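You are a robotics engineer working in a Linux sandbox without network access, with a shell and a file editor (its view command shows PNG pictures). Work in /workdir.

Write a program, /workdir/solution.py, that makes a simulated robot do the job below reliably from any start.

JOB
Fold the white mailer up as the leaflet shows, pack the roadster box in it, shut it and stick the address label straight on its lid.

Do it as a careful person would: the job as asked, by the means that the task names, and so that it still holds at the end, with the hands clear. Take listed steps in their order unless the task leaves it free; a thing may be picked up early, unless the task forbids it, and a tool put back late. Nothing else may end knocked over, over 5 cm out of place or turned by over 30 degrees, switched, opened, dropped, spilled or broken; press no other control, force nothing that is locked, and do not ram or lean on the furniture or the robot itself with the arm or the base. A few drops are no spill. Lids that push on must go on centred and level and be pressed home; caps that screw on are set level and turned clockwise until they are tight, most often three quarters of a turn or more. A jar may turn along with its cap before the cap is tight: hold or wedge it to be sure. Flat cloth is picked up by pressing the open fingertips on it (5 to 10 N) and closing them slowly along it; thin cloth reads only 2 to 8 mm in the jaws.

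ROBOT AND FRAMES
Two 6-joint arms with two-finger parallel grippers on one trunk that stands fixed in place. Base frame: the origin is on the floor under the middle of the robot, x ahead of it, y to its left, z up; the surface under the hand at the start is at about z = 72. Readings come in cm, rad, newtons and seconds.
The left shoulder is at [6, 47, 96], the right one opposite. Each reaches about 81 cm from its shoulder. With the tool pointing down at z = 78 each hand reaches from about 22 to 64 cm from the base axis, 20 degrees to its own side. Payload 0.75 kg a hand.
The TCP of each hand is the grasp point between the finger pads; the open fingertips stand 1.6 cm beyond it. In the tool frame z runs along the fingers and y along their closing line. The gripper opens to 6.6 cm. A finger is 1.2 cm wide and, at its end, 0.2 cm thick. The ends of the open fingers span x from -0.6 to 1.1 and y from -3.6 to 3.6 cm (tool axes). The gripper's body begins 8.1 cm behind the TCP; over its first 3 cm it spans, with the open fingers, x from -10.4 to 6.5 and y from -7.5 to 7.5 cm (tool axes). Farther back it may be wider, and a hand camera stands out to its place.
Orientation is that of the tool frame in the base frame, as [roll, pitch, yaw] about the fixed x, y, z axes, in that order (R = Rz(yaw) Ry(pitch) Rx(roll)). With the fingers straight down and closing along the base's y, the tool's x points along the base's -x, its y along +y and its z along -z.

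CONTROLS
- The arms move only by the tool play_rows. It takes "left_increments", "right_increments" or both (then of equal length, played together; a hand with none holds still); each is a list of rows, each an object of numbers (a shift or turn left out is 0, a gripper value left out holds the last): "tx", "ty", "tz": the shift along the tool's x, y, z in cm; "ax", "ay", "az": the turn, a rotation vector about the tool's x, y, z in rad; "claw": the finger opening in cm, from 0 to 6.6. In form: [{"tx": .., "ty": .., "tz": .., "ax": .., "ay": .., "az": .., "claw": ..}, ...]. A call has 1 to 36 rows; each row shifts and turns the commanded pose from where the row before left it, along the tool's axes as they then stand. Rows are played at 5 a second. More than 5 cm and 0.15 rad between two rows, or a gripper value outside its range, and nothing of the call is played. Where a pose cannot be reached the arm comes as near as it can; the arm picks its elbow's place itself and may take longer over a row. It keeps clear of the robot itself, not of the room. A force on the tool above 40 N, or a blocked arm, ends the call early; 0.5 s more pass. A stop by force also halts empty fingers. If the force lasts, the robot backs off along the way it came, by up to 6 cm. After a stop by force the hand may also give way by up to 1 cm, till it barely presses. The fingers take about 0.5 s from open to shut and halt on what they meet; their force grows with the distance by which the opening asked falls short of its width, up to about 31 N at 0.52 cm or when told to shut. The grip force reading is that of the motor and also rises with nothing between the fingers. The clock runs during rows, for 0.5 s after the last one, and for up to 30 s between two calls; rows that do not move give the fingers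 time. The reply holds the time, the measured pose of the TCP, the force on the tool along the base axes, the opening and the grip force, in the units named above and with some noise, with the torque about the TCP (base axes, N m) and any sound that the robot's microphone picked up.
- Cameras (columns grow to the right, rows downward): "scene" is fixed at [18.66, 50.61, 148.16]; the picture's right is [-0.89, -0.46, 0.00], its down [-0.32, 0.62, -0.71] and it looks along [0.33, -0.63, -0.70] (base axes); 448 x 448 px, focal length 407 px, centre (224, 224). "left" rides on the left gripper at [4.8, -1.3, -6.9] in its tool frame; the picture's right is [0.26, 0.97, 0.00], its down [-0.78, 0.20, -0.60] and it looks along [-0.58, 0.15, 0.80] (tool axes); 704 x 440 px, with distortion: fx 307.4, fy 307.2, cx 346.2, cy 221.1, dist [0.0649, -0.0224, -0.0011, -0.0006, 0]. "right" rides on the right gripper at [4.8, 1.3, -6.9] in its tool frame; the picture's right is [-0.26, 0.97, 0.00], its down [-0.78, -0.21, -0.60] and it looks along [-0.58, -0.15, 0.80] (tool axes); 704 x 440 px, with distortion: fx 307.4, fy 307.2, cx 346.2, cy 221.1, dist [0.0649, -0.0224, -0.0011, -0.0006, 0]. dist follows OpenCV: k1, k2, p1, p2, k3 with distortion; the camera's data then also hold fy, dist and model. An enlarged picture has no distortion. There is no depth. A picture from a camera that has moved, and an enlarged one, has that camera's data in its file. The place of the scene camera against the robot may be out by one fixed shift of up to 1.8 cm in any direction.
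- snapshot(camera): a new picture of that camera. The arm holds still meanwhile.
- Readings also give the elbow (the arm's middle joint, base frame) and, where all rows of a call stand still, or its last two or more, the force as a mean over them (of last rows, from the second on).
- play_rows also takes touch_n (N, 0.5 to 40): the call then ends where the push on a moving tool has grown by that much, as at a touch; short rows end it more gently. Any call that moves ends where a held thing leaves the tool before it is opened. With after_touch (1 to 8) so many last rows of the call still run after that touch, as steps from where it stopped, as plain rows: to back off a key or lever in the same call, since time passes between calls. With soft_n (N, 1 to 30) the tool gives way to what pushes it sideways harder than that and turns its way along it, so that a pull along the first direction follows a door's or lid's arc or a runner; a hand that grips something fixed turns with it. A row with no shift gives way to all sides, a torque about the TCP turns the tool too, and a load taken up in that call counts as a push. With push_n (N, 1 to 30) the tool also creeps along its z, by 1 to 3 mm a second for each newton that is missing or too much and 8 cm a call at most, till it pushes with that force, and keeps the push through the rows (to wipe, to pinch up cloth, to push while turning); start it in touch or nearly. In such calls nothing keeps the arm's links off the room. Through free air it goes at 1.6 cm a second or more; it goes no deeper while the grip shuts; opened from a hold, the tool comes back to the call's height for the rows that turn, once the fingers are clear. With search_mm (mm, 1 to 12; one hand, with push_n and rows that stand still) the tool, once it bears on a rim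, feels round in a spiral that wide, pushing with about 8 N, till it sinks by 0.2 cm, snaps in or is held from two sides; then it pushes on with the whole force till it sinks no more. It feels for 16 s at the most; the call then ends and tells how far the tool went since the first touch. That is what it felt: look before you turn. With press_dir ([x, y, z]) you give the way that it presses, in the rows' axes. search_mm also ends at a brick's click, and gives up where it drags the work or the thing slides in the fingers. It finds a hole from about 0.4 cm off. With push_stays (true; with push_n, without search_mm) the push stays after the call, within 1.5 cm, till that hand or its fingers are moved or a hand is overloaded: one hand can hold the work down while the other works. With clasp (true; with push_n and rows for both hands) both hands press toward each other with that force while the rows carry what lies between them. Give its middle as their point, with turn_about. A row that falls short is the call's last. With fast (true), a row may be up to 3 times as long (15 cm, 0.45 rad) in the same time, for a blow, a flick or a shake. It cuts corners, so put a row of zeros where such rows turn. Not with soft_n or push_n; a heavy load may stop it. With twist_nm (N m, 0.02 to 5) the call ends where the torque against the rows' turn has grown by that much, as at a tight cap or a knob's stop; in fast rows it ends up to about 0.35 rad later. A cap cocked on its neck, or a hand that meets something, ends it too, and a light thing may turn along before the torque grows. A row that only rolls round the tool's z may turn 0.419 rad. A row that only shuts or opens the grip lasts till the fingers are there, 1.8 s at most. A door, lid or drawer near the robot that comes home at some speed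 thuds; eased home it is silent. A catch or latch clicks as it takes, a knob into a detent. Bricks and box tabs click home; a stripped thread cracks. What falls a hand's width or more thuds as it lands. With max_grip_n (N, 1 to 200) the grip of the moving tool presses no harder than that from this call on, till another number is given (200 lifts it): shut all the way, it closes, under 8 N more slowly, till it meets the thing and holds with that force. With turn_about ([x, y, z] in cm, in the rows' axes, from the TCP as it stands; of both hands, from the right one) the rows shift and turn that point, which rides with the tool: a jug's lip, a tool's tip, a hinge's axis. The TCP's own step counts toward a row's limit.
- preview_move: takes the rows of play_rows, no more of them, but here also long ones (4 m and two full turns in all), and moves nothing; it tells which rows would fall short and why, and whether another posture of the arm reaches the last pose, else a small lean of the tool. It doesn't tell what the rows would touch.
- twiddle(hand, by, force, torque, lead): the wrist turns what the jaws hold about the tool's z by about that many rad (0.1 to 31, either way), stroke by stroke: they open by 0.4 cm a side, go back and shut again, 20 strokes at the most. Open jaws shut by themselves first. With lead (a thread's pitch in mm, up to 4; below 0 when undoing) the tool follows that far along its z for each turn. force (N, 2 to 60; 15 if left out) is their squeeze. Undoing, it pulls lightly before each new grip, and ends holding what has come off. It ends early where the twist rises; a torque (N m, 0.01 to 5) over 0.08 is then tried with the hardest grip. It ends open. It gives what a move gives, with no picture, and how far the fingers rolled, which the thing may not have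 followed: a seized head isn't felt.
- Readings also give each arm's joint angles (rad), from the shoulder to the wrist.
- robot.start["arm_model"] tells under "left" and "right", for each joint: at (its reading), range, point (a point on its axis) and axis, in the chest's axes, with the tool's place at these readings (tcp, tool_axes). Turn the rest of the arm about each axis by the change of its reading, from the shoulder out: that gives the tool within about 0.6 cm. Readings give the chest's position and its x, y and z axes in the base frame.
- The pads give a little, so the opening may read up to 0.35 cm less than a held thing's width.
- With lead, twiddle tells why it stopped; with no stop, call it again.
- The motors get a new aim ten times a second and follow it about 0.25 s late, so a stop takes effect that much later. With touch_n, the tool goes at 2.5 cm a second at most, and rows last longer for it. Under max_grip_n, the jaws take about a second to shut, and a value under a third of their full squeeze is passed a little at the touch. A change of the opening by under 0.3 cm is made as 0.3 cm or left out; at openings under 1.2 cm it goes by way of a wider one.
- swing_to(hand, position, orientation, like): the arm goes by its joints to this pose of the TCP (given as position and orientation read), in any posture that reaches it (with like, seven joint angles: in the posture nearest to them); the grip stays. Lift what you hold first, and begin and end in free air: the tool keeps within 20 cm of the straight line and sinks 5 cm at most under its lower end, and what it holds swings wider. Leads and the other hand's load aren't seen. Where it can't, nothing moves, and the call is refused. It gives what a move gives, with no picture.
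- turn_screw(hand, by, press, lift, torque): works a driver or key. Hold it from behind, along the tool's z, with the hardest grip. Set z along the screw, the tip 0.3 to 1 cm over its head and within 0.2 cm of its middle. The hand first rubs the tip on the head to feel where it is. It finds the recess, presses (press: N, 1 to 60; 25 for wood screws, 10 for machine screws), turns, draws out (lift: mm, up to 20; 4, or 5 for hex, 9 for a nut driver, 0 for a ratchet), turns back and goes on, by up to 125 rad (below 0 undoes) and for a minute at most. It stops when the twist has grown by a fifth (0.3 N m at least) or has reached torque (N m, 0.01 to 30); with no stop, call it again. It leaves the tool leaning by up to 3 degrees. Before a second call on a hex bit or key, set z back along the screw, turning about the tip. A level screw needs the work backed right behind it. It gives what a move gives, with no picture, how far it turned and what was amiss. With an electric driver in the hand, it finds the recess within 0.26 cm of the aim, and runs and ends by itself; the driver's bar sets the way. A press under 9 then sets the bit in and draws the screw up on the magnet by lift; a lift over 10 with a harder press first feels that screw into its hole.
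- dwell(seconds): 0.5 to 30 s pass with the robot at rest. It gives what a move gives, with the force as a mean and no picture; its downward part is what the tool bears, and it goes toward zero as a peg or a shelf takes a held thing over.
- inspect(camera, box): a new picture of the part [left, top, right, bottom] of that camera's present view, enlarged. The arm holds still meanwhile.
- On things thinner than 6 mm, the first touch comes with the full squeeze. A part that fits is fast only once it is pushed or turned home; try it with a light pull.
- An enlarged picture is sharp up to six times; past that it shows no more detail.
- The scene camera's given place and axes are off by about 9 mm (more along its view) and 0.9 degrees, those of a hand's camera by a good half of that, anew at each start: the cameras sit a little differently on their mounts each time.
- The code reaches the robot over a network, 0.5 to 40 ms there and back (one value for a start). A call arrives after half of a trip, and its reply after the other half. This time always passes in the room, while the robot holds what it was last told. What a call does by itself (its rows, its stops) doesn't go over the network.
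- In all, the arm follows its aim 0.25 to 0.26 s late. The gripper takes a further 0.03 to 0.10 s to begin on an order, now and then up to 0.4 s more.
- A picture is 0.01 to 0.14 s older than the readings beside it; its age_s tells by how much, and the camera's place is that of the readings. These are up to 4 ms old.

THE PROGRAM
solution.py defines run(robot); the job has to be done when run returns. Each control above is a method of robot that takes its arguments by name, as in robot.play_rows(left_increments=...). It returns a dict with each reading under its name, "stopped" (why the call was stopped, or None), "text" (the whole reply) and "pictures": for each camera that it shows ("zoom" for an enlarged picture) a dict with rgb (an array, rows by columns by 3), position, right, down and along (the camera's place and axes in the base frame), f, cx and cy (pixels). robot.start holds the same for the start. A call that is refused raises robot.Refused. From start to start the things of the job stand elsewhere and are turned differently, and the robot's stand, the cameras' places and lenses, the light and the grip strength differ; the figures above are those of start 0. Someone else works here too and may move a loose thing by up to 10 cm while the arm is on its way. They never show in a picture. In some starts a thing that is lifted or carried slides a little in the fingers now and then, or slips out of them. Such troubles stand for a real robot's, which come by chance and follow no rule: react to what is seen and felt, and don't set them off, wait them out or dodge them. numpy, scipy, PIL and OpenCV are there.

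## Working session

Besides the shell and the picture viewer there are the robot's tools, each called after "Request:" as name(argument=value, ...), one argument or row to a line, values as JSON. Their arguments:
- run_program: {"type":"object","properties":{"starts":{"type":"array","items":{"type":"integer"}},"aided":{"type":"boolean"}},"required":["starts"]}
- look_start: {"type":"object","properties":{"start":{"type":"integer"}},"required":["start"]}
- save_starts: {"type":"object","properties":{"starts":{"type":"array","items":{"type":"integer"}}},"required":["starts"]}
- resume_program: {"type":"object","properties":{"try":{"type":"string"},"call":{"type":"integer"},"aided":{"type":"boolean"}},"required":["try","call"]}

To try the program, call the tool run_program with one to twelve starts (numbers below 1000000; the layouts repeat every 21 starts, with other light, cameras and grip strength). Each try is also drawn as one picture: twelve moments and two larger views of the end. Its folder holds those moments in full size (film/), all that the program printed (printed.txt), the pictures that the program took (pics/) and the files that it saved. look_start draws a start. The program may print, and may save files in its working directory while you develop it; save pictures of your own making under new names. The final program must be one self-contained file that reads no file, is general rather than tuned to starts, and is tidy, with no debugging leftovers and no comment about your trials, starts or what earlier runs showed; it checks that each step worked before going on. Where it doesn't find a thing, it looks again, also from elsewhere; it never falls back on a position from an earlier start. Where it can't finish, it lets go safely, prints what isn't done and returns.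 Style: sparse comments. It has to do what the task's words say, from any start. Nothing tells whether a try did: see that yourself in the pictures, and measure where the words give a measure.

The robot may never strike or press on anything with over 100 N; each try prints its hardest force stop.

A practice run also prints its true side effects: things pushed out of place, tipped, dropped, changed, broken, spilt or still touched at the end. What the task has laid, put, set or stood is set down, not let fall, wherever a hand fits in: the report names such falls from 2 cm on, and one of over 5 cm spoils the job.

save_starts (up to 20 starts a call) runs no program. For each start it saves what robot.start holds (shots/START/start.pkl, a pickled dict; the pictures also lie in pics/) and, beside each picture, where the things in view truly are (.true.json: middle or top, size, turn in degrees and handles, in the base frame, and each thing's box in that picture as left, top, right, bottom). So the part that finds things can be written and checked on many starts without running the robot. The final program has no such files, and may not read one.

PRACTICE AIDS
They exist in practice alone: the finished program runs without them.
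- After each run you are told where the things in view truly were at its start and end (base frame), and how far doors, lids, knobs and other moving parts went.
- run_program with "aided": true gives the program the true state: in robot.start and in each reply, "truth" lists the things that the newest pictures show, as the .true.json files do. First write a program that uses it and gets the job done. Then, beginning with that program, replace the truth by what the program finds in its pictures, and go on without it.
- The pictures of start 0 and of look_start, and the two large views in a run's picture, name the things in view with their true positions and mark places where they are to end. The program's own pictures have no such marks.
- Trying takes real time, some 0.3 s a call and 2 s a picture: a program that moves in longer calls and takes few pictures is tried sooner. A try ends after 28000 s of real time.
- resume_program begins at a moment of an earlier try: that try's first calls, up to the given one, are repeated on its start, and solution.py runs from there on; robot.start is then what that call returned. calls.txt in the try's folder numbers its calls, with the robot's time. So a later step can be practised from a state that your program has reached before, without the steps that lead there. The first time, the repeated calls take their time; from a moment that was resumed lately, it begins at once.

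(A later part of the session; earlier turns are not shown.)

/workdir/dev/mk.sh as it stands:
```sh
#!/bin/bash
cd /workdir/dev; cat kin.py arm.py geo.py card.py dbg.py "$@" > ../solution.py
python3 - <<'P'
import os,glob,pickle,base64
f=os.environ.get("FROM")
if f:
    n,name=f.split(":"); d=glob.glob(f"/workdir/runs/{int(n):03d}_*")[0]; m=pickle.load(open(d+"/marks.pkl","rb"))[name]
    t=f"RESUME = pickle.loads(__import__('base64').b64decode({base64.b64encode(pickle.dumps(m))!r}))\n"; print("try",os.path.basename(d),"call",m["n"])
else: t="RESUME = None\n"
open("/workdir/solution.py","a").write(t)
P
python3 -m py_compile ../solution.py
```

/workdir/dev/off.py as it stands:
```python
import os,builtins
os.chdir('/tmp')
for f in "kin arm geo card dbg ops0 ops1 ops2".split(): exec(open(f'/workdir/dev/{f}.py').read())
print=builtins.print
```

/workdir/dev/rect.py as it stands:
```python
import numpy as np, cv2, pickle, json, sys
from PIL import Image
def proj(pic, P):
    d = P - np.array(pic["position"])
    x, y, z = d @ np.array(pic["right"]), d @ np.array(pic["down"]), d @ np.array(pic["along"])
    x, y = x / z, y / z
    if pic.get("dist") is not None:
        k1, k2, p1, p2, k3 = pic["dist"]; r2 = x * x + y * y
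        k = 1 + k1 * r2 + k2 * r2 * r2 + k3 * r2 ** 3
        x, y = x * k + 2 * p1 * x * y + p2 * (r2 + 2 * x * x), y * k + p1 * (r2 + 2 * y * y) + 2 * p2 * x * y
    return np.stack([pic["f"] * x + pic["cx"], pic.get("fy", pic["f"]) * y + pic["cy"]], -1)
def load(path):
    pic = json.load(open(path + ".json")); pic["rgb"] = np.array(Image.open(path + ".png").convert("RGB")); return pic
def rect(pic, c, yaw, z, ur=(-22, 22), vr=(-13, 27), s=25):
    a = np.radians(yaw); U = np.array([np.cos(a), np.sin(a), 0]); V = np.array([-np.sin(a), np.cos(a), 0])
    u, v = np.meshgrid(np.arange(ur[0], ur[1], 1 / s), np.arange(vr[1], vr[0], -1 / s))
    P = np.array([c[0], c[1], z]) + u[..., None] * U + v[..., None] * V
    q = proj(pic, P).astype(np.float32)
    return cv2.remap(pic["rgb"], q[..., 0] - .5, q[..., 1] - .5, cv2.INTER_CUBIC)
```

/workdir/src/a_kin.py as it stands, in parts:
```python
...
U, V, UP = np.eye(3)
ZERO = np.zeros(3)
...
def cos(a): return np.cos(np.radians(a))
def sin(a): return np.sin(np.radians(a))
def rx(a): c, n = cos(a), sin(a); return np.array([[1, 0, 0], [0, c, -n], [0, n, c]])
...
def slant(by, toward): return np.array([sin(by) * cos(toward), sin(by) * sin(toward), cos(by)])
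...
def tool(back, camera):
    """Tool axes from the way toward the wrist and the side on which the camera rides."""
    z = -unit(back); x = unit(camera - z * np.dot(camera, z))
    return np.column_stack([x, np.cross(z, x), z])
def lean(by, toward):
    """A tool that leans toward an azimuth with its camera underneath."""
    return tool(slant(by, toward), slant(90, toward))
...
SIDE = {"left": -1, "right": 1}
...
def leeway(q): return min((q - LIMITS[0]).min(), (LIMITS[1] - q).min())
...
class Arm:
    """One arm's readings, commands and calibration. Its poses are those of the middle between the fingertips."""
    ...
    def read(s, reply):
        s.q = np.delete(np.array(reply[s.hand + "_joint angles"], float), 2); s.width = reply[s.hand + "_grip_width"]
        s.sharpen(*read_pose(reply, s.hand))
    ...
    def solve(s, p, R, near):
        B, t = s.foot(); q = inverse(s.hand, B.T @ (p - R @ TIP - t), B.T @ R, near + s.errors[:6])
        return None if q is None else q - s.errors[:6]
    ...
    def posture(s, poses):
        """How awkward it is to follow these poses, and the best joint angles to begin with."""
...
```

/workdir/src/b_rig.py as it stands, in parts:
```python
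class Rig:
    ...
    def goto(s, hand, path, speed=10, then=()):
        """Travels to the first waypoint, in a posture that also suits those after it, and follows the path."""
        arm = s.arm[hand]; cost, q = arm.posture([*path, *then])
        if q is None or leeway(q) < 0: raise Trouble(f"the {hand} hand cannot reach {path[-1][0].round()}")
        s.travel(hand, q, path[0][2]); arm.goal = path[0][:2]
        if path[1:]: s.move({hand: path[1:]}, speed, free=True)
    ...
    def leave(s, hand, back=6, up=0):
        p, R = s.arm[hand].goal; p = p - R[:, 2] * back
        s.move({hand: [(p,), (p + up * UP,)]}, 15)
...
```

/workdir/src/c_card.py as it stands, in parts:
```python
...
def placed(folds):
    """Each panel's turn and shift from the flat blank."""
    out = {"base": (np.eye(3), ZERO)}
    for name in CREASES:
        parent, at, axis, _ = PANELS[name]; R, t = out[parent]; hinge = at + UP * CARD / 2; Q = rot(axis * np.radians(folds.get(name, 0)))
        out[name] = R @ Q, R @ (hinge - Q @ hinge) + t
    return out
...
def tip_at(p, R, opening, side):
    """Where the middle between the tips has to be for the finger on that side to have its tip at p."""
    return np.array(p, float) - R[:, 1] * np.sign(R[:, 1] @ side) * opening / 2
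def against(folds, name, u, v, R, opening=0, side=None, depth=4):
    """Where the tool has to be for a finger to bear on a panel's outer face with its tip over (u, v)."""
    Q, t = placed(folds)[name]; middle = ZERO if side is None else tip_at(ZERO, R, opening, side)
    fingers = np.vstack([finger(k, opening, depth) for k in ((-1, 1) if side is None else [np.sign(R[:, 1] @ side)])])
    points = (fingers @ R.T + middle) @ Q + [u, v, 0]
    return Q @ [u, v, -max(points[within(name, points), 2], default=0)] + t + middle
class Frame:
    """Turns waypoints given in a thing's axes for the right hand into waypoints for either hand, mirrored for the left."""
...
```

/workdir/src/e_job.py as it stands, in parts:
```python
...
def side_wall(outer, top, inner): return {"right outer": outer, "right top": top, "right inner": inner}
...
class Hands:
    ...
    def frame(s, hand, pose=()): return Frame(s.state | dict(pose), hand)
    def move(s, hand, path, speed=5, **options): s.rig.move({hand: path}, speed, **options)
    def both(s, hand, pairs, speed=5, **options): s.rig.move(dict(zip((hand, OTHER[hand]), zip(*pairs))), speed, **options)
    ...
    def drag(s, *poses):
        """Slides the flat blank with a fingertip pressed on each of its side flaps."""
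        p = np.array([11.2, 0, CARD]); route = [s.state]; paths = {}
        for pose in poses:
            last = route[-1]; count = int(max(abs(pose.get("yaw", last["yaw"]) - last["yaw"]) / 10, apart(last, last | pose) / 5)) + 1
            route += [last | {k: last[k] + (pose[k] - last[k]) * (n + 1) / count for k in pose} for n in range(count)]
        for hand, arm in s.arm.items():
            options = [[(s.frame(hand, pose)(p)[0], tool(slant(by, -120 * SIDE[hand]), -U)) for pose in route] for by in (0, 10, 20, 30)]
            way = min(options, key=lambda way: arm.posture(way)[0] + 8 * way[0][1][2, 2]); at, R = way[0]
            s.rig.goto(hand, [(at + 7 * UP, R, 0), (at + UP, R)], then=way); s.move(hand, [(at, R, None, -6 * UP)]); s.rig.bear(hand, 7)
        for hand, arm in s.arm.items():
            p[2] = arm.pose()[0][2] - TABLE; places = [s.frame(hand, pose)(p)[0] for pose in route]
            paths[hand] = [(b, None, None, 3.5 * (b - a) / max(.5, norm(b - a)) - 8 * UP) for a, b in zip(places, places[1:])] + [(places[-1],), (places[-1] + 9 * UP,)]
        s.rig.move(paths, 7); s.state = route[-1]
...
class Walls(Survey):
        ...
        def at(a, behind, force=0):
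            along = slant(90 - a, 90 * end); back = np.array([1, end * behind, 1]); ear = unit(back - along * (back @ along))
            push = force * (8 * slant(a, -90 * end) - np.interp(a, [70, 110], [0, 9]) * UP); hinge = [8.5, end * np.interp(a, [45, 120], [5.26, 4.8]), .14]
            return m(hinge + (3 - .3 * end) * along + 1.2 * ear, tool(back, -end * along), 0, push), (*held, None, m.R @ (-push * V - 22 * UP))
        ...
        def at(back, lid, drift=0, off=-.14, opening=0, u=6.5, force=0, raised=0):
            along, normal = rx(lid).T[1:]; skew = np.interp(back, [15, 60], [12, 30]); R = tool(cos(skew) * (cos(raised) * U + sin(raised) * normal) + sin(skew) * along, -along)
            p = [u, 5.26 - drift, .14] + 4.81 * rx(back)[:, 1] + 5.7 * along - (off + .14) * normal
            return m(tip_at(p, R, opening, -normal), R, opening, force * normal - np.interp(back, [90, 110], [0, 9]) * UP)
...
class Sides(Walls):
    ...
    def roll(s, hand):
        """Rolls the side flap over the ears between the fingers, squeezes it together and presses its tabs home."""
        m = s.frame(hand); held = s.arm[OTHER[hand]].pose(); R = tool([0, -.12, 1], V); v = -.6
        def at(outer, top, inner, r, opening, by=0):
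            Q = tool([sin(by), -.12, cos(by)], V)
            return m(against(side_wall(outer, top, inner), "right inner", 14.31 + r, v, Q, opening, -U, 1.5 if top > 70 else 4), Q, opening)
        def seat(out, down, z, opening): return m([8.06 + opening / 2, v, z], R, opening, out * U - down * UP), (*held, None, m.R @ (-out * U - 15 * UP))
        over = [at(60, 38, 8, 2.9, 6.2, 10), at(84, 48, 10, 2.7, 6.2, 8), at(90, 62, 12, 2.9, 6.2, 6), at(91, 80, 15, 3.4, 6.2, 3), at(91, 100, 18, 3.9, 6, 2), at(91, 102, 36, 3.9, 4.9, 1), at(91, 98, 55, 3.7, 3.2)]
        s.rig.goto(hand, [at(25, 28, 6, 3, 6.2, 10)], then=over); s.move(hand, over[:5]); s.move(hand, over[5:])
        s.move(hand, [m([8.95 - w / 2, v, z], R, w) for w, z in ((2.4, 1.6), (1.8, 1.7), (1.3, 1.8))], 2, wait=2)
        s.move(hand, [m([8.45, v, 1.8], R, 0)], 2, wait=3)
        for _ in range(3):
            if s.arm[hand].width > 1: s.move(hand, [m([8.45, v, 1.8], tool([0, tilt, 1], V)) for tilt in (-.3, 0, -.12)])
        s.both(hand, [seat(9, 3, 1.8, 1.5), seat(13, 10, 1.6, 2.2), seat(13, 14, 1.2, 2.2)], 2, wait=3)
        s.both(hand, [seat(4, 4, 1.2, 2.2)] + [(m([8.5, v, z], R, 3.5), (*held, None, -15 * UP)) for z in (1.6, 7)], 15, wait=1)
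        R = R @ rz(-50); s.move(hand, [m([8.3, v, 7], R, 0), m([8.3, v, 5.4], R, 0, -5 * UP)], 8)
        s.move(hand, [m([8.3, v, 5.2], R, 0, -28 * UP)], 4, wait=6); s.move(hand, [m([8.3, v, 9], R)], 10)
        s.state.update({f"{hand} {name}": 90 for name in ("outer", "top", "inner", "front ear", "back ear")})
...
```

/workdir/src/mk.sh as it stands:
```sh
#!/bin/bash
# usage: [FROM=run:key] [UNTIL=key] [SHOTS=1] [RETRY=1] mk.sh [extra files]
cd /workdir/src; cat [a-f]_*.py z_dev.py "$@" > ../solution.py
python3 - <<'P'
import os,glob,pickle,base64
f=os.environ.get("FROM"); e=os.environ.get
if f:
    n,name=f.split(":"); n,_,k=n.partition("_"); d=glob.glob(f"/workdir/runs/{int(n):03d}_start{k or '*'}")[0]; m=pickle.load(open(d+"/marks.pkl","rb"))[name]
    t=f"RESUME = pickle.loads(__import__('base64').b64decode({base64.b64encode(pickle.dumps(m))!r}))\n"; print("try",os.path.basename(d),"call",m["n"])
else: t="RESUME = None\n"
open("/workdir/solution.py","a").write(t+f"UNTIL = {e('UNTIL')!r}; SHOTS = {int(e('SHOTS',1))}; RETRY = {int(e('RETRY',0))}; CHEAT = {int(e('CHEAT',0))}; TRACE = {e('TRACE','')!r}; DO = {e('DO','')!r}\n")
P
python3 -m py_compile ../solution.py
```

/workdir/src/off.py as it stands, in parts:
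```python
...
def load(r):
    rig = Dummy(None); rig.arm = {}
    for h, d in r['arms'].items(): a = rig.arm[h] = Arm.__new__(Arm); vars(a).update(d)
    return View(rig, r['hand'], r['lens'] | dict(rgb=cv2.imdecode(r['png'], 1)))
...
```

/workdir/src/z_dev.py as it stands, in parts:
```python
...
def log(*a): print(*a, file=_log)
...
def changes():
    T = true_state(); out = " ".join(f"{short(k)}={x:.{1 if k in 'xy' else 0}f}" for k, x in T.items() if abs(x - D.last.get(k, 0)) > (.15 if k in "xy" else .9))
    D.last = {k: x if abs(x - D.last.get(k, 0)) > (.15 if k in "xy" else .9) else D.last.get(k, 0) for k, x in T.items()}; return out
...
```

```bash
cd /workdir/src; python3 - <<'P'
t=open('e_job.py').read()
t=t.replace("-120 * SIDE[hand]), -U))","-110 * SIDE[hand]), -U))")
a=t.index('        def at(outer, top, inner, r, opening, by=0):'); b=t.index('        s.both(hand, [seat(9, 3')
t=t[:a]+'''        def at(outer, top, inner, r, by=0, behind=20, down=0):
            Q = tool([sin(by), -.12, cos(by)], V); folds = side_wall(outer, top, inner); axes = placed(folds)["right inner"][0]
            tip = against(folds, "right inner", 14.31 + r, v, Q, 0, -U, 1.2); opening = min(6.2, behind - tip[0])
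            return m(tip_at(tip, Q, opening, -U), Q, opening, (outer > 80) * (axes @ [7, 0, 10] / (r + .7) * [behind > 9, 1, 1]) - down * UP)
        def seat(out, down, z, opening): return m([8.06 + opening / 2, v, z], R, opening, out * U - down * UP), (*held, None, m.R @ (-out * U - 15 * UP))
        over = [at(60, 38, 8, 1.4, 18), at(84, 48, 10, 1.4, 14), at(90, 62, 12, 1.5, 8), at(91, 85, 14, 1.7, 3), at(91, 108, 18, 2, 0, 11)]
        down = [at(91, 106, 34, 2.4, 0, 9.4), at(91, 102, 52, 2.8, 0, 9, 4), at(91, 98, 66, 3.1, 0, 8.95, 6), at(91, 95, 78, 3.5, 0, 8.95, 8)]
        s.rig.goto(hand, [at(20, 28, 6, 1.6, 18)], then=over)
        for x in over: s.move(hand, [x])
        for x in down: s.move(hand, [x], 2)
        s.move(hand, [m([8.45, v, 1.3], R, 0, -12 * UP)], 2, wait=3)
'''+t[b:]
open('e_job.py','w').write(t)
P
FROM=107_5:left_side UNTIL=right_side CHEAT=1 TRACE=roll,fold_ear,sweep SHOTS=0 ./mk.sh; cat > /tmp/q.py <<'P'
exec(open('/workdir/src/off.py').read())
R=tool([0,-.12,1],V)
for outer,top,inner,r,b in ((91,108,18,2,11),(91,106,34,2.4,9.4),(91,102,52,2.8,9),(91,98,66,3.1,8.95),(91,95,78,3.5,8.95)):
    tip=against(side_wall(outer,top,inner),"right inner",14.31+r,-.6,R,0,-U,1.2); print(tip.round(2), b-tip[0])
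P
python3 /tmp/q.py
```

```text
try 107_start5 call 204
[ 6.39 -0.6   3.67] 4.612608226692755
[ 6.44 -0.6   2.99] 2.9581906415834585
[ 6.75 -0.6   2.32] 2.25393857826569
[ 7.12 -0.6   1.88] 1.8308400610947047
[ 7.56 -0.6   1.4 ] 1.3925606318192214
```

Request:
resume_program(
  try="107_start5",
  call=204,
  aided=true,
)

```text
start 5: the program ran to its end; ended at 419 s after 60 calls; force stops 0; side effects: parcel back is still touched; parcel right dust is still touched; parcel left inner is still touched; picture: runs/108_start5/film.png
truly, at the start (base frame, cm): white mailer middle [32.4, -2.4, 72.1], turned -83.0 degrees; roadster box middle [56.9, 15.1, 73.7], turned -73.0 degrees; white mailer inside top [32.8, -2.4, 72.3], turned -83.0 degrees; address label middle [48.8, -32.7, 79.5], turned -107.0 degrees; label feeder middle [52.9, -33.9, 75.7], turned -107.0 degrees; white mailer right inner wall middle [34.3, -19.0, 72.1], turned to 0.0 degrees (shut 90.0, open 0.0); white mailer right wall top middle [34.0, -16.3, 72.1], turned to 0.0 degrees (shut 90.0, open 0.0); white mailer right back ear middle [41.1, -12.2, 72.1], turned to 0.0 degrees (shut 90.0, open 0.0); white mailer left outer wall middle [31.1, 8.7, 72.1], turned to -0.0 degrees (shut 90.0, open 0.0); white mailer left back ear middle [38.6, 9.1, 72.1], turned to 0.0 degrees (shut 90.0, open 0.0); white mailer left wall top middle [30.8, 11.5, 72.1], turned to 0.0 degrees (shut 90.0, open 0.0); white mailer right outer wall middle [33.7, -13.6, 72.1], turned to -0.0 degrees (shut 90.0, open 0.0); white mailer left inner wall middle [30.5, 14.1, 72.1], turned to 0.0 degrees (shut 90.0, open 0.0); white mailer right lid wing middle [48.7, -10.0, 72.1], turned to 0.0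 degrees (shut 90.0, open 0.0); white mailer left front ear middle [23.7, 7.4, 72.1], turned to -0.0 degrees (shut 90.0, open 0.0); white mailer back wall middle [40.0, -1.5, 72.1], turned to -0.0 degrees (shut 90.0, open 0.0)
truly, at the end (base frame, cm): white mailer middle [34.6, 3.3, 72.2], turned -90.0 degrees; roadster box middle [57.2, 20.2, 73.7], turned -90.0 degrees; white mailer inside top [35.0, 3.3, 72.3], turned -90.0 degrees; address label middle [48.8, -32.7, 79.5], turned -107.0 degrees; white mailer right back ear middle [39.9, -7.5, 74.4], turned to -1.2 degrees (shut 90.0, open 0.0); white mailer left inner wall middle [34.6, 16.9, 76.3], turned to 51.0 degrees (shut 90.0, open 0.0); white mailer left front ear middle [31.2, 12.2, 74.7], turned to 77.8 degrees (shut 90.0, open 0.0); white mailer left wall top middle [34.6, 17.0, 73.8], turned to 29.3 degrees (shut 90.0, open 0.0); white mailer right lid wing middle [40.9, -6.1, 82.0], turned to -0.2 degrees (shut 90.0, open 0.0); white mailer left outer wall middle [34.6, 14.4, 72.8], turned to 16.4 degrees (shut 90.0, open 0.0); white mailer left back ear middle [37.5, 12.0, 74.3], turned to 84.4 degrees (shut 90.0, open 0.0); white mailer right outer wall middle [34.6, -8.0, 72.2], turned to 1.0 degrees (shut 90.0, open 0.0); white mailer left lid wing middle [40.9, 12.7, 82.0], turned to 0.3 degrees (shut 90.0, open 0.0); white mailer right wall top middle [34.6, -10.7, 72.3], turned to 1.3 degrees (shut 90.0, open 0.0); white mailer back wall middle [39.8, 3.3, 74.6], turned to 91.7 degrees (shut 90.0, open 0.0); white mailer right inner wall middle [34.6, -13.4, 72.4], turned to 0.0 degrees (shut 90.0, open 0.0)
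truly, parts that move: white mailer right inner wall turns from 90 (shut) to 0 (open) degrees: 0 at the start, 0 to 0 on the way, 0 at the end; white mailer right wall top turns from 90 (shut) to 0 (open) degrees: 0 at the start, 0 to 1.3 on the way, 1.3 at the end; white mailer right back ear turns from 90 (shut) to 0 (open) degrees: 0 at the start, -1.4 to 0.6 on the way, -1.2 at the end; white mailer left outer wall turns from 90 (shut) to 0 (open) degrees: -0 at the start, -0.2 to 90.5 on the way, 16.4 at the end; white mailer left back ear turns from 90 (shut) to 0 (open) degrees: 0 at the start, -7.5 to 143.7 on the way, 84.4 at the end; white mailer left wall top turns from 90 (shut) to 0 (open) degrees: 0 at the start, 0 to 65.1 on the way, 29.3 at the end; white mailer right outer wall turns from 90 (shut) to 0 (open) degrees: -0 at the start, -0 to 1 on the way, 1 at the end; white mailer left inner wall turns from 90 (shut) to 0 (open) degrees: 0 at the start, 0 to 84.3 on the way, 51 at the end
```

```bash
cd /workdir/runs; cat $(ls -d * | tail -1)/log.txt | cut -c1-190
```

```text
== left_side @204 sim 317 real 0 cpu 1
  fit [218, 222] r1.2 share 0.51 1.1s x=35.0-0.04 y=3.8+0.09 yaw=-90-0.0 RW=4-3
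     228 fold_ear l [11.6 7.1 1.9] e[-0. 0. 0.] w0.0 x=35.0 y=3.8 yaw=-90 F=88 B=92 lid=-16 LFE=3 LBE=5 LT=1 RFE=-20 RBE=-1 RW=4
     229 fold_ear l [6.3 2.6 1.6] e[0.1 -0.1 -0.1] w0.0 LBE=141
     231 fold_ear l [14.4 2.4 4.8] e[-0. -0.1 -0. ] w0.0 LBE=84
     235 fold_ear l [11.6 -7.8 1.8] e[0.1 0. 0.1] w0.0 
     236 fold_ear l [6.2 -2.8 1.8] e[0.1 0.1 -0.1] w0.0 F=84 LFE=133
     238 fold_ear l [14.5 -2.5 4.9] e[-0. 0. -0.1] w0.0 LFE=78
  fit [243, 247] r1.2 share 0.49 0.7s x=34.9-0.09 y=3.7-0.02 yaw=-90+0.4 RW=4-3
     253 sweep l [17.9 -0. 0.6] e[0.1 -0. -0.2] w0.0 | r [7.5 5.3 2.9] e[0.3 0.2 -0.1] w0.2 y=3.5 LO=9 LT=5 LI=5 RW=-0 RO=1 RT=1
     254 sweep l [5.4 0.2 6.2] e[0.1 0.2 0.1] w0.0 LFE=90 LBE=90 LO=90 LT=65 LI=16
     255 sweep l [14.8 0. 5.9] e[0. 0. -0.1] w0.0 LFE=78 LBE=88 LO=46 LT=30 LI=3
     261 roll l [14. -0.6 5.5] e[-0. -0. 0.1] w6.1 F=82 lid=-15 LBE=84 LO=12 LT=22 LI=41
     262 roll l [10.5 -0.7 5.8] e[-0.4 -0.1 0.1] w6.2 LO=16 LT=29 LI=51
     262 roll l [10.5 -0.7 5.8] e[-0.4 -0.1 0.1] w6.2 
STOPPED lead:175 < move:184 < move:1009 < move:614 < roll:816 < g:996 < side:829 < left_side:832 < <lambda>:1047 Trouble('the left hand cannot reach [34. 14. 77.]')
     l tip [10.53 -0.73  5.83] err [-0.43 -0.13  0.08] w 6.18
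     r tip [7.57 5.22 2.87] err [ 0.32  0.06 -0.09] w 0.19
```

```bash
cd /workdir/src; cat t1.py | head -16; cat > /tmp/q.py <<'P'
exec(open('/workdir/src/off.py').read())
st=pickle.load(open('/workdir/shots/0/start.pkl','rb'))
for hand,y in (('left',3.7),('right',6)):
  arm=Arm(hand,st); m=Frame(dict(x=35,y=y,yaw=-90),hand); v=-.6
  def at(outer, top, inner, r, by=0, behind=20, down=0):
    Q = tool([sin(by), -.12, cos(by)], V); folds = side_wall(outer, top, inner)
    tip = against(folds, "right inner", 14.31 + r, v, Q, 0, -U, 1.2); opening = min(6.2, behind - tip[0])
    return m(tip_at(tip, Q, opening, -U), Q, opening)
  path=[at(20, 28, 6, 1.6, 18),at(60, 38, 8, 1.4, 18), at(84, 48, 10, 1.4, 14), at(90, 62, 12, 1.5, 8), at(91, 85, 14, 1.7, 3), at(91, 108, 18, 2, 0, 11),at(91, 95, 78, 3.5, 0, 8.95, 8)]
  c,q=arm.posture(path); print(hand,c)
  for p,R,*_ in path: q=arm.solve(p,R,q); print(p.round(1),q.round(2),round(leeway(q),2))
P
python3 /tmp/q.py
```

```text
exec(open('/workdir/src/off.py').read())
st=pickle.load(open('/workdir/shots/8/start.pkl','rb')); arm=Arm('left',st)
def show(path, arm=arm):
    c,q=arm.posture(path); print('cost',c)
    if q is None: return
    for p,R,*w in path:
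        q=arm.solve(p,R,q); P=np.vstack(hand_parts(p,R,w[0] if w and w[0] is not None else .5)[2:]); print('  ',q, 'bodyz %.1f stand %.1f'%(P[:,2].min()-72, np.maximum(P[:,0]-18,P[:,2]-83.5).min()))
if __name__=='__main__':
  for yaw in (-83,-97):
   for end,cam,angles in ((1,-1,[(0,0),(30,.2),(45,.4),(62,.7)]),(1,1,[(0,0),(30,.2),(45,.4),(62,.7)]),(-1,1,[(a,0) for a in range(0,151,30)])):
    m=Frame(dict(x=34.5,y=-1.5,yaw=yaw),'left')
    def at(a, behind=0, opening=.5):
        along = slant(90 - a, 90 * end); back = np.array([1, end * behind, 1]); ear = unit(back - along * (back @ along))
        return m([8.5, 5.26 * end, .14] + (3 - .3 * end) * along + 1.2 * ear, tool(back, cam * along), opening)
    print(yaw,end,cam); show([at(*x) for x in angles])
left 44.97586388672745
[34.4 21.4 74.3] [ 0.64  0.42  2.23 -2.43 -0.27 -0.01] 0.62
[34.4 17.7 77.5] [ 0.72  0.36  2.14 -2.71 -0.37  0.36] 0.34
[34.4 14.7 77.8] [ 0.82  0.41  2.01 -2.97 -0.47  0.68] 0.08
[34.4 13.6 77.5] [ 0.87  0.46  1.9  -3.15 -0.59  0.88] -0.1
[34.4 13.2 76.7] [ 0.91  0.52  1.82 -3.24 -0.68  0.98] -0.19
[34.4 12.4 75.7] [ 0.93  0.58  1.76 -3.28 -0.74  1.04] -0.23
[34.4 12.  73.4] [ 0.94  0.64  1.74 -3.29 -0.7   1.05] -0.24
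right 1.196943877580418
[ 34.4 -11.7  74.3] [ 0.84  0.54  1.96  0.35  0.34 -2.59] 0.46
[34.4 -8.  77.5] [ 0.9   0.52  1.84  0.21  0.47 -2.4 ] 0.65
[34.4 -5.  77.8] [ 0.96  0.59  1.67  0.07  0.62 -2.21] 0.63
[34.4 -3.9 77.5] [ 1.    0.66  1.53 -0.04  0.77 -2.11] 0.56
[34.4 -3.5 76.7] [ 1.03  0.73  1.42 -0.1   0.89 -2.05] 0.49
[34.4 -2.7 75.7] [ 1.05  0.79  1.33 -0.13  0.96 -2.03] 0.43
[34.4 -2.3 73.4] [ 1.05  0.85  1.3  -0.13  0.93 -2.02] 0.37
```

```bash
cd /workdir/src; sed -i 's/Q = tool(\[sin(by), -.12, cos(by)\], V); folds = side_wall(outer, top, inner)$/Q = tool([sin(by), -.12, cos(by)], slant(90, 90 + by)); folds = side_wall(outer, top, inner)/; s/at(20, 28, 6, 1.6, 18),at/at(12, 28, 6, 2.6, 18),at/' /tmp/q.py; python3 /tmp/q.py | head -8; sed -i 's/90 + by/90 - by/' /tmp/q.py; python3 /tmp/q.py | head -8
```

```text
left 44.97586388672741
[34.9 22.  74. ] [ 0.61  0.42  2.23 -2.4  -0.27 -0.37] 0.65
[35.3 17.7 77.6] [ 0.71  0.38  2.11 -2.72 -0.39  0.05] 0.33
[35.1 14.6 77.8] [ 0.8   0.42  1.98 -2.96 -0.48  0.43] 0.09
[34.8 13.6 77.5] [ 0.86  0.47  1.89 -3.14 -0.6   0.73] -0.09
[34.6 13.1 76.8] [ 0.9   0.52  1.82 -3.24 -0.69  0.93] -0.19
[34.4 12.4 75.7] [ 0.93  0.58  1.76 -3.28 -0.74  1.04] -0.23
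[34.4 12.  73.4] [ 0.94  0.64  1.74 -3.29 -0.7   1.05] -0.24
left 3.149481554090087
[33.9 22.  74. ] [ 0.63  0.41  2.25  0.77  0.26 -2.91] 0.14
[33.5 17.7 77.4] [ 0.74  0.35  2.16  0.43  0.35 -2.46] 0.59
[33.7 14.6 77.7] [ 0.83  0.41  2.02  0.17  0.46 -2.2 ] 0.81
[34.  13.6 77.4] [ 0.88  0.46  1.91 -0.01  0.58 -2.11] 0.76
[34.2 13.1 76.7] [ 0.91  0.52  1.83 -0.1   0.68 -2.1 ] 0.7
[34.4 12.4 75.7] [ 0.93  0.58  1.76 -0.14  0.74 -2.11] 0.64
[34.4 12.  73.4] [ 0.94  0.64  1.74 -0.15  0.7  -2.09] 0.58
```

```bash
cd /workdir/src; python3 - <<'P'
t=open('e_job.py').read()
t=t.replace("Q = tool([sin(by), -.12, cos(by)], V); folds","Q = tool([sin(by), -.12, cos(by)], slant(90, 90 - 1.3 * by)); folds")
t=t.replace("[at(20, 28, 6, 1.6, 18)], then=over","[at(20, 18, 4, 3, 18)], then=over")
t=t.replace("over = [at(60, 38, 8, 1.4, 18),","over = [at(42, 30, 4, 1.5, 18), at(60, 38, 8, 1.4, 18),")
open('e_job.py','w').write(t)
P
FROM=108:roll_left DO='s.roll("left")' CHEAT=1 TRACE=roll SHOTS=0 ./mk.sh
```

```text
try 108_start5 call 256
```

Request:
resume_program(
  try="108_start5",
  call=256,
  aided=true,
)

```text
start 5: the program ran to its end; ended at 437 s after 20 calls; force stops 0; side effects: parcel back is still touched; picture: runs/109_start5/film.png
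truly, at the start (base frame, cm): white mailer middle [32.4, -2.4, 72.1], turned -83.0 degrees; roadster box middle [56.9, 15.1, 73.7], turned -73.0 degrees; white mailer inside top [32.8, -2.4, 72.3], turned -83.0 degrees; address label middle [48.8, -32.7, 79.5], turned -107.0 degrees; label feeder middle [52.9, -33.9, 75.7], turned -107.0 degrees; white mailer right inner wall middle [34.3, -19.0, 72.1], turned to 0.0 degrees (shut 90.0, open 0.0); white mailer right wall top middle [34.0, -16.3, 72.1], turned to 0.0 degrees (shut 90.0, open 0.0); white mailer right back ear middle [41.1, -12.2, 72.1], turned to 0.0 degrees (shut 90.0, open 0.0); white mailer left outer wall middle [31.1, 8.7, 72.1], turned to -0.0 degrees (shut 90.0, open 0.0); white mailer left back ear middle [38.6, 9.1, 72.1], turned to 0.0 degrees (shut 90.0, open 0.0); white mailer left wall top middle [30.8, 11.5, 72.1], turned to 0.0 degrees (shut 90.0, open 0.0); white mailer right outer wall middle [33.7, -13.6, 72.1], turned to -0.0 degrees (shut 90.0, open 0.0); white mailer left inner wall middle [30.5, 14.1, 72.1], turned to 0.0 degrees (shut 90.0, open 0.0); white mailer right lid wing middle [48.7, -10.0, 72.1], turned to 0.0 degrees (shut 90.0, open 0.0); white mailer left front ear middle [23.7, 7.4, 72.1], turned to -0.0 degrees (shut 90.0, open 0.0); white mailer back wall middle [40.0, -1.5, 72.1], turned to -0.0 degrees (shut 90.0, open 0.0)
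truly, at the end (base frame, cm): white mailer middle [34.1, 3.3, 72.2], turned -90.0 degrees; roadster box middle [57.2, 20.2, 73.7], turned -90.0 degrees; white mailer inside top [34.5, 3.3, 72.3], turned -90.0 degrees; address label middle [48.8, -32.7, 79.5], turned -107.0 degrees; white mailer right back ear middle [39.4, -7.4, 74.4], turned to -1.2 degrees (shut 90.0, open 0.0); white mailer left inner wall middle [34.0, 13.3, 77.4], turned to 63.3 degrees (shut 90.0, open 0.0); white mailer right lid wing middle [40.6, -6.1, 82.0], turned to 0.0 degrees (shut 90.0, open 0.0); white mailer left lid wing middle [40.5, 12.7, 82.0], turned to 0.3 degrees (shut 90.0, open 0.0); white mailer right outer wall middle [34.2, -8.0, 72.2], turned to 1.0 degrees (shut 90.0, open 0.0); white mailer left wall top middle [34.0, 15.4, 76.0], turned to 42.0 degrees (shut 90.0, open 0.0); white mailer left front ear middle [30.8, 12.1, 74.6], turned to 80.5 degrees (shut 90.0, open 0.0); white mailer back wall middle [39.3, 3.3, 74.6], turned to 91.5 degrees (shut 90.0, open 0.0); white mailer left back ear middle [37.0, 11.9, 74.4], turned to 87.4 degrees (shut 90.0, open 0.0); white mailer left outer wall middle [34.0, 13.8, 73.9], turned to 47.1 degrees (shut 90.0, open 0.0); white mailer lid middle [40.5, 3.3, 81.9], turned to -16.0 degrees (shut 90.0, open 0.0); white mailer front wall middle [28.6, 3.2, 74.5], turned to 84.0 degrees (shut 90.0, open 0.0)
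truly, parts that move: white mailer right inner wall turns from 90 (shut) to 0 (open) degrees: 0 at the start, 0 to 0 on the way, 0 at the end; white mailer right wall top turns from 90 (shut) to 0 (open) degrees: 0 at the start, 0 to 1.3 on the way, 1.2 at the end; white mailer right back ear turns from 90 (shut) to 0 (open) degrees: 0 at the start, -1.4 to 0 on the way, -1.2 at the end; white mailer left outer wall turns from 90 (shut) to 0 (open) degrees: -0 at the start, -0 to 90.6 on the way, 47.1 at the end; white mailer left back ear turns from 90 (shut) to 0 (open) degrees: 0 at the start, 0 to 143.7 on the way, 87.4 at the end; white mailer left wall top turns from 90 (shut) to 0 (open) degrees: 0 at the start, 0 to 80.8 on the way, 42 at the end; white mailer right outer wall turns from 90 (shut) to 0 (open) degrees: -0 at the start, -0 to 1.1 on the way, 1 at the end; white mailer left inner wall turns from 90 (shut) to 0 (open) degrees: 0 at the start, 0 to 111.6 on the way, 63.3 at the end
```

```bash
cd /workdir/runs; cat $(ls -d * | tail -1)/log.txt | cut -c1-190
```

```text
     261 roll l [16.5 -1.7 4.2] e[-0.1 -0. -0. ] w6.0 x=34.9 y=3.4 yaw=-90 F=84 B=92 lid=-14 LFE=78 LBE=88 LO=47 LT=32 LI=1 RFE=-20 RBE=-1 RW=-1 RO=1 RT=1
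     262 roll l [13.9 -1.8 5.4] e[-0. -0. -0.] w6.0 LO=61 LT=34
     263 roll l [10.4 -1.6 5.8] e[-0.4 -0.1 0.1] w6.0 LBE=90 LO=90 LT=40
     264 roll l [9.7 -1.2 5.3] e[-0.2 -0.1 -0.1] w6.3 LO=91 LT=64 LI=10
     265 roll l [9.3 -0.8 4.8] e[-0.2 0. 0.1] w6.3 LT=66 LI=36
     266 roll l [8.6 -0.6 3.7] e[-0. -0. 0.1] w4.6 LO=87 LT=81 LI=52
     267 roll l [8. -0.7 2.9] e[0.1 -0.1 -0.1] w2.9 LT=78 LI=71
     268 roll l [7.8 -0.9 2. ] e[-0.1 -0.3 -0.3] w2.3 LO=88 LT=77 LI=83
     269 roll l [8. -0.9 1.5] e[-0.1 -0.3 -0.4] w1.9 LT=76 LI=92
     270 roll l [8. -0.9 1.3] e[-0.2 -0.3 -0.1] w1.4 LO=89 LT=74 LI=98
     271 roll l [8.3 -0.9 1.1] e[-0.2 -0.3 -0.2] w0.8 LO=90 LT=68 LI=112
     272 roll l [9.5 -0.9 0.7] e[0.3 -0.3 -0.5] w2.5 | r [7.5 4.7 2.8] e[-0.1 -0.6 -0.1] w0.2 x=34.7 y=3.7 yaw=-92 RW=-4
     273 roll l [8.3 -0.6 7.1] e[-0.2 -0. 0.1] w3.5 | r [7.6 4.8 2.8] e[0. -0.5 -0.1] w0.2 x=34.4 y=3.5 yaw=-90 lid=-15 LBE=88 LO=51 LT=42 LI=63 RW=-0
     274 roll l [8.5 -0.7 5.3] e[0.2 -0.1 -0.1] w0.0 LO=47 LT=47 LI=73
     275 roll l [8.3 -0.8 5.1] e[0. -0.2 -0.1] w0.0 LO=50 LT=39 LI=83
     276 roll l [8.3 -0.6 9.1] e[-0. -0. 0.1] w0.0 LO=47 LT=42 LI=63
== end @276 sim 437 real 58 cpu 1
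```

```bash
cd /workdir/src; grep -h "B=\| F=" ../runs/106_start0/log.txt | sed -n '/hold_back/,$p' | cut -c1-170 | head -12; cat > x1.py <<'P'
def set_back(s, a):
    m = s.frame("right"); along = rx(a)[:, 1]; R = tool(sin(60) * U + cos(60) * along, -along); arm = s.arm["right"]
    d = m([7.2, 5.26, .14] + 3 * along)[0] - m([7.2, 5.26, .14] + 3 * rx(91)[:, 1])[0]
    s.move("right", [(arm.goal[0], arm.goal[1], None, ZERO)]); s.move("right", [(arm.goal[0], m(ZERO, R)[1], None, -15 * UP)]); log("B", changes())
P
FROM=108:roll_left DO='set_back(s, 80); s.roll("left")' CHEAT=1 TRACE=roll SHOTS=0 ./mk.sh x1.py
```

```text
  [209] hold_back right: x=34.7 y=3.8 yaw=-91 B=90 lid=-19 RW=10
  [227] fold_ear left back: y=3.6 B=92 lid=-16 LBE=85 RW=6
  [235] fold_ear left front: x=34.5 F=84 LFE=78
     250 sweep l [17.9 0.1 0.7] e[0.1 0.1 -0.1] w0.0 | r [7.5 5.2 3. ] e[0.3 0.1 -0. ] w0.2 y=3.3 B=91 lid=-24 LO=8 LT=5 LI=4 RW=14 RO=1 RT=1
     251 sweep l [4.8 0.1 4.9] e[-0.4 0.1 0.4] w0.0 F=82 LFE=90 LBE=90 LO=90 LT=77 LI=34
     264 roll l [8.1 -0.4 2.1] e[-0.2 0.2 0.3] w1.4 yaw=-90 F=84 LO=90 LT=71 LI=106
     266 roll l [9.1 -0.7 1.3] e[-0.1 -0.1 0.1] w2.4 | r [7.4 4.7 2.9] e[-0.1 -0.5 -0. ] w0.2 x=34.2 y=3.5 yaw=-92 F=87 lid=-18 LT=81 LI=99 RW=8
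  fit [277, 281] r1.2 share 0.41 0.4s x=34.1-0.07 y=3.3+0.04 yaw=-91+1.0 F=88-3 LT=80+10 LI=99-9
  [296] pinch left: x=33.9 y=3.1 F=88 LI=100 RW=5
     343 sweep r [5. 1.4 5.8] e[-0.2 1.4 1.4] w0.0 B=90 lid=-20 LT=81 RFE=90 RBE=90 RW=1 RO=90 RT=82 RI=9
     358 roll r [8.3 -0.8 5.3] e[-0. -0.2 0.1] w0.0 F=89
try 108_start5 call 256
```

Request:
resume_program(
  try="108_start5",
  call=256,
  aided=true,
)

```text
start 5: the program ran to its end; ended at 439 s after 22 calls; force stops 0; side effects: parcel back is still touched; picture: runs/110_start5/film.png
truly, at the start (base frame, cm): white mailer middle [32.4, -2.4, 72.1], turned -83.0 degrees; roadster box middle [56.9, 15.1, 73.7], turned -73.0 degrees; white mailer inside top [32.8, -2.4, 72.3], turned -83.0 degrees; address label middle [48.8, -32.7, 79.5], turned -107.0 degrees; label feeder middle [52.9, -33.9, 75.7], turned -107.0 degrees; white mailer right inner wall middle [34.3, -19.0, 72.1], turned to 0.0 degrees (shut 90.0, open 0.0); white mailer right wall top middle [34.0, -16.3, 72.1], turned to 0.0 degrees (shut 90.0, open 0.0); white mailer right back ear middle [41.1, -12.2, 72.1], turned to 0.0 degrees (shut 90.0, open 0.0); white mailer left outer wall middle [31.1, 8.7, 72.1], turned to -0.0 degrees (shut 90.0, open 0.0); white mailer left back ear middle [38.6, 9.1, 72.1], turned to 0.0 degrees (shut 90.0, open 0.0); white mailer left wall top middle [30.8, 11.5, 72.1], turned to 0.0 degrees (shut 90.0, open 0.0); white mailer right outer wall middle [33.7, -13.6, 72.1], turned to -0.0 degrees (shut 90.0, open 0.0); white mailer left inner wall middle [30.5, 14.1, 72.1], turned to 0.0 degrees (shut 90.0, open 0.0); white mailer right lid wing middle [48.7, -10.0, 72.1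], turned to 0.0 degrees (shut 90.0, open 0.0); white mailer left front ear middle [23.7, 7.4, 72.1], turned to -0.0 degrees (shut 90.0, open 0.0); white mailer back wall middle [40.0, -1.5, 72.1], turned to -0.0 degrees (shut 90.0, open 0.0)
truly, at the end (base frame, cm): white mailer middle [34.0, 3.3, 72.2], turned -90.0 degrees; roadster box middle [57.2, 20.2, 73.7], turned -90.0 degrees; white mailer inside top [34.4, 3.3, 72.3], turned -90.0 degrees; address label middle [48.8, -32.7, 79.5], turned -107.0 degrees; white mailer right back ear middle [39.7, -7.4, 74.4], turned to -1.2 degrees (shut 90.0, open 0.0); white mailer left inner wall middle [34.0, 13.5, 77.5], turned to 63.5 degrees (shut 90.0, open 0.0); white mailer right lid wing middle [42.2, -6.0, 81.6], turned to 0.1 degrees (shut 90.0, open 0.0); white mailer right outer wall middle [34.0, -7.9, 72.2], turned to 1.1 degrees (shut 90.0, open 0.0); white mailer left wall top middle [34.0, 15.6, 75.9], turned to 40.9 degrees (shut 90.0, open 0.0); white mailer left lid wing middle [42.1, 12.8, 81.6], turned to 0.3 degrees (shut 90.0, open 0.0); white mailer left front ear middle [30.7, 12.2, 74.7], turned to 79.1 degrees (shut 90.0, open 0.0); white mailer left back ear middle [37.3, 12.2, 74.7], turned to 80.8 degrees (shut 90.0, open 0.0); white mailer back wall middle [39.6, 3.4, 74.5], turned to 82.0 degrees (shut 90.0, open 0.0); white mailer left outer wall middle [34.0, 13.9, 73.9], turned to 45.4 degrees (shut 90.0, open 0.0); white mailer lid middle [42.1, 3.4, 81.5], turned to -16.7 degrees (shut 90.0, open 0.0); white mailer front wall middle [28.5, 3.3, 74.5], turned to 83.2 degrees (shut 90.0, open 0.0)
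truly, parts that move: white mailer right inner wall turns from 90 (shut) to 0 (open) degrees: 0 at the start, 0 to 0 on the way, 0 at the end; white mailer right wall top turns from 90 (shut) to 0 (open) degrees: 0 at the start, 0 to 1.3 on the way, 1.3 at the end; white mailer right back ear turns from 90 (shut) to 0 (open) degrees: 0 at the start, -1.2 to 0 on the way, -1.2 at the end; white mailer left outer wall turns from 90 (shut) to 0 (open) degrees: -0 at the start, -0 to 90.6 on the way, 45.4 at the end; white mailer left back ear turns from 90 (shut) to 0 (open) degrees: 0 at the start, 0 to 90.4 on the way, 80.8 at the end; white mailer left wall top turns from 90 (shut) to 0 (open) degrees: 0 at the start, 0 to 75.1 on the way, 40.9 at the end; white mailer right outer wall turns from 90 (shut) to 0 (open) degrees: -0 at the start, -0 to 1.1 on the way, 1.1 at the end; white mailer left inner wall turns from 90 (shut) to 0 (open) degrees: 0 at the start, 0 to 111.7 on the way, 63.5 at the end
```

```bash
cd /workdir/runs; cat $(ls -d * | tail -1)/log.txt | cut -c1-190
```

```text
B x=34.7 y=3.5 yaw=-90 F=84 B=82 lid=-15 LFE=78 LBE=88 LO=45 LT=32 LI=2 RFE=-20 RBE=-1 RO=1 RT=1
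     263 roll l [16.5 -1.8 4.2] e[-0.1 -0. 0. ] w6.0 F=82 LBE=84 LO=47
     264 roll l [13.9 -1.8 5.5] e[-0.1 -0.1 0. ] w6.0 LFE=82 LO=62 LT=35
     265 roll l [10.3 -1.6 5.8] e[-0.5 -0.1 0.1] w6.0 x=34.5 yaw=-89 lid=-16 LFE=90 LBE=90 LO=90 LT=41
     266 roll l [9.6 -1.3 5.3] e[-0.2 -0.1 -0.1] w6.2 LT=63 LI=10
     267 roll l [9.3 -0.8 4.8] e[-0.1 -0. 0.1] w6.3 LT=69 LI=33
     268 roll l [8.5 -0.7 3.6] e[-0.2 -0.1 -0. ] w4.7 LT=72 LI=65
     269 roll l [8. -0.7 2.9] e[0. -0.1 -0.1] w3.0 LI=80
     270 roll l [7.9 -0.9 1.9] e[0. -0.3 -0.4] w2.2 lid=-16 LO=88 LT=75 LI=87
     271 roll l [8. -1. 1.4] e[0. -0.4 -0.5] w1.7 LI=96
     272 roll l [8. -1. 1.3] e[-0.2 -0.4 -0.1] w1.4 LT=74 LI=98
     273 roll l [8.3 -0.9 1.1] e[-0.2 -0.3 -0.2] w0.8 LO=90 LT=69 LI=111
     274 roll l [9.5 -0.7 0.9] e[0.3 -0.1 -0.3] w2.6 | r [7.4 5.1 2.8] e[-0.1 -0.4 -0. ] w0.2 y=3.7 yaw=-91 RW=-2
     275 roll l [8.3 -0.6 7.1] e[-0.2 -0. 0.1] w3.5 | r [7.5 5.1 2.8] e[-0. -0.3 -0.1] w0.2 yaw=-90 LFE=80 LBE=84 LO=51 LT=41 LI=64 RW=0
     276 roll l [8.5 -0.7 5.3] e[0.2 -0.1 -0.1] w0.0 x=34.3 LFE=79 LO=46 LT=46 LI=74
     277 roll l [8.3 -0.7 5.2] e[0. -0.1 0. ] w0.0 LFE=83 LBE=86 LO=48 LT=39 LI=82
     278 roll l [8.3 -0.5 9. ] e[-0. 0.1 -0. ] w0.0 y=3.5 LFE=79 LBE=81 LO=45 LT=41 LI=64
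== end @278 sim 439 real 58 cpu 1
```

```bash
cd /workdir/src; cat >> x1.py <<'P'
def push_front(s, hand, top=100):
    m = s.frame(hand); R = lean(35, -40)
    def at(a, f=0): return m(against({"front": a}, "front", 7, -9, R), R, 0, f * V)
    s.rig.goto(hand, [at(60)]); s.move(hand, [at(85), at(top, 3)], 3, wait=10); log("pushed", changes()); s.move(hand, [at(60)]); s.rig.leave(hand, 4); log("free", changes())
P
FROM=108:roll_left DO='push_front(s, "left"); s.roll("left")' CHEAT=1 TRACE=roll SHOTS=0 ./mk.sh x1.py
```

```text
try 108_start5 call 256
```

Request:
resume_program(
  try="108_start5",
  call=256,
  aided=true,
)

```text
start 5: the program ran to its end; ended at 415 s after 9 calls; force stops 0; side effects: parcel back is still touched; parcel right dust is still touched; picture: runs/111_start5/film.png
truly, at the start (base frame, cm): white mailer middle [32.4, -2.4, 72.1], turned -83.0 degrees; roadster box middle [56.9, 15.1, 73.7], turned -73.0 degrees; white mailer inside top [32.8, -2.4, 72.3], turned -83.0 degrees; address label middle [48.8, -32.7, 79.5], turned -107.0 degrees; label feeder middle [52.9, -33.9, 75.7], turned -107.0 degrees; white mailer right inner wall middle [34.3, -19.0, 72.1], turned to 0.0 degrees (shut 90.0, open 0.0); white mailer right wall top middle [34.0, -16.3, 72.1], turned to 0.0 degrees (shut 90.0, open 0.0); white mailer right back ear middle [41.1, -12.2, 72.1], turned to 0.0 degrees (shut 90.0, open 0.0); white mailer left outer wall middle [31.1, 8.7, 72.1], turned to -0.0 degrees (shut 90.0, open 0.0); white mailer left back ear middle [38.6, 9.1, 72.1], turned to 0.0 degrees (shut 90.0, open 0.0); white mailer left wall top middle [30.8, 11.5, 72.1], turned to 0.0 degrees (shut 90.0, open 0.0);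 white mailer right outer wall middle [33.7, -13.6, 72.1], turned to -0.0 degrees (shut 90.0, open 0.0); white mailer left inner wall middle [30.5, 14.1, 72.1], turned to 0.0 degrees (shut 90.0, open 0.0); white mailer right lid wing middle [48.7, -10.0, 72.1], turned to 0.0 degrees (shut 90.0, open 0.0); white mailer left front ear middle [23.7, 7.4, 72.1], turned to -0.0 degrees (shut 90.0, open 0.0); white mailer back wall middle [40.0, -1.5, 72.1], turned to -0.0 degrees (shut 90.0, open 0.0)
truly, at the end (base frame, cm): white mailer middle [34.6, 3.2, 72.2], turned -90.0 degrees; roadster box middle [57.2, 20.2, 73.7], turned -90.0 degrees; white mailer inside top [35.0, 3.2, 72.3], turned -90.0 degrees; address label middle [48.8, -32.7, 79.5], turned -107.0 degrees; white mailer right back ear middle [39.8, -7.5, 74.4], turned to -1.2 degrees (shut 90.0, open 0.0); white mailer right lid wing middle [40.9, -6.2, 82.0], turned to -1.0 degrees (shut 90.0, open 0.0); white mailer right outer wall middle [34.6, -8.0, 72.2], turned to 1.0 degrees (shut 90.0, open 0.0); white mailer right wall top middle [34.6, -10.7, 72.3], turned to 1.3 degrees (shut 90.0, open 0.0); white mailer back wall middle [39.8, 3.2, 74.6], turned to 91.7 degrees (shut 90.0, open 0.0); white mailer left inner wall middle [34.6, 16.1, 78.5], turned to 1.4 degrees (shut 90.0, open 0.0); white mailer right inner wall middle [34.6, -13.4, 72.4], turned to 0.0 degrees (shut 90.0, open 0.0); white mailer lid middle [40.8, 3.2, 81.9], turned to -14.1 degrees (shut 90.0, open 0.0); white mailer left front ear middle [31.2, 12.2, 74.7], turned to 77.8 degrees (shut 90.0, open 0.0); white mailer left lid wing middle [40.8, 12.7, 82.0], turned to 0.3 degrees (shut 90.0, open 0.0); white mailer left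 wall top middle [34.6, 15.5, 75.9], turned to 31.9 degrees (shut 90.0, open 0.0); white mailer right front ear middle [28.3, -7.4, 74.3], turned to -20.4 degrees (shut 90.0, open 0.0)
truly, parts that move: white mailer right inner wall turns from 90 (shut) to 0 (open) degrees: 0 at the start, 0 to 0 on the way, 0 at the end; white mailer right wall top turns from 90 (shut) to 0 (open) degrees: 0 at the start, 0 to 1.3 on the way, 1.3 at the end; white mailer right back ear turns from 90 (shut) to 0 (open) degrees: 0 at the start, -1.2 to 0 on the way, -1.2 at the end; white mailer left outer wall turns from 90 (shut) to 0 (open) degrees: -0 at the start, -0 to 45.4 on the way, 45.4 at the end; white mailer left back ear turns from 90 (shut) to 0 (open) degrees: 0 at the start, 0 to 87.4 on the way, 87.4 at the end; white mailer left wall top turns from 90 (shut) to 0 (open) degrees: 0 at the start, 0 to 32 on the way, 31.9 at the end; white mailer right outer wall turns from 90 (shut) to 0 (open) degrees: -0 at the start, -0 to 1 on the way, 1 at the end; white mailer left inner wall turns from 90 (shut) to 0 (open) degrees: 0 at the start, 0 to 1.5 on the way, 1.4 at the end
```

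```bash
cd /workdir/runs; cat $(ls -d * | tail -1)/log.txt | cut -c1-190
```

```text
  ! refused swing_to it found no way there; nothing moved
  ! refused swing_to it found no way there; nothing moved
  ! refused swing_to it found no way there; nothing moved
STOPPED call:147 < swing:221 < swing:225 < swing:225 < travel:244 < goto:249 < push_front:1065 < <module>:1 Trouble('refused: it found no way there; nothing moved')
     l tip [ 4.95 -2.85 11.44] err [ 0.02 -0.11 -0.13] w 0.0
     r tip [7.59 5.21 2.85] err [ 0.34  0.05 -0.11] w 0.19
```

```bash
cd /workdir/src; sed -i 's/R = lean(35, -40)/R = lean(45, -12)/' x1.py; FROM=108:roll_left DO='push_front(s, "left"); s.roll("left")' CHEAT=1 TRACE=roll SHOTS=0 ./mk.sh x1.py
```

```text
try 108_start5 call 256
```

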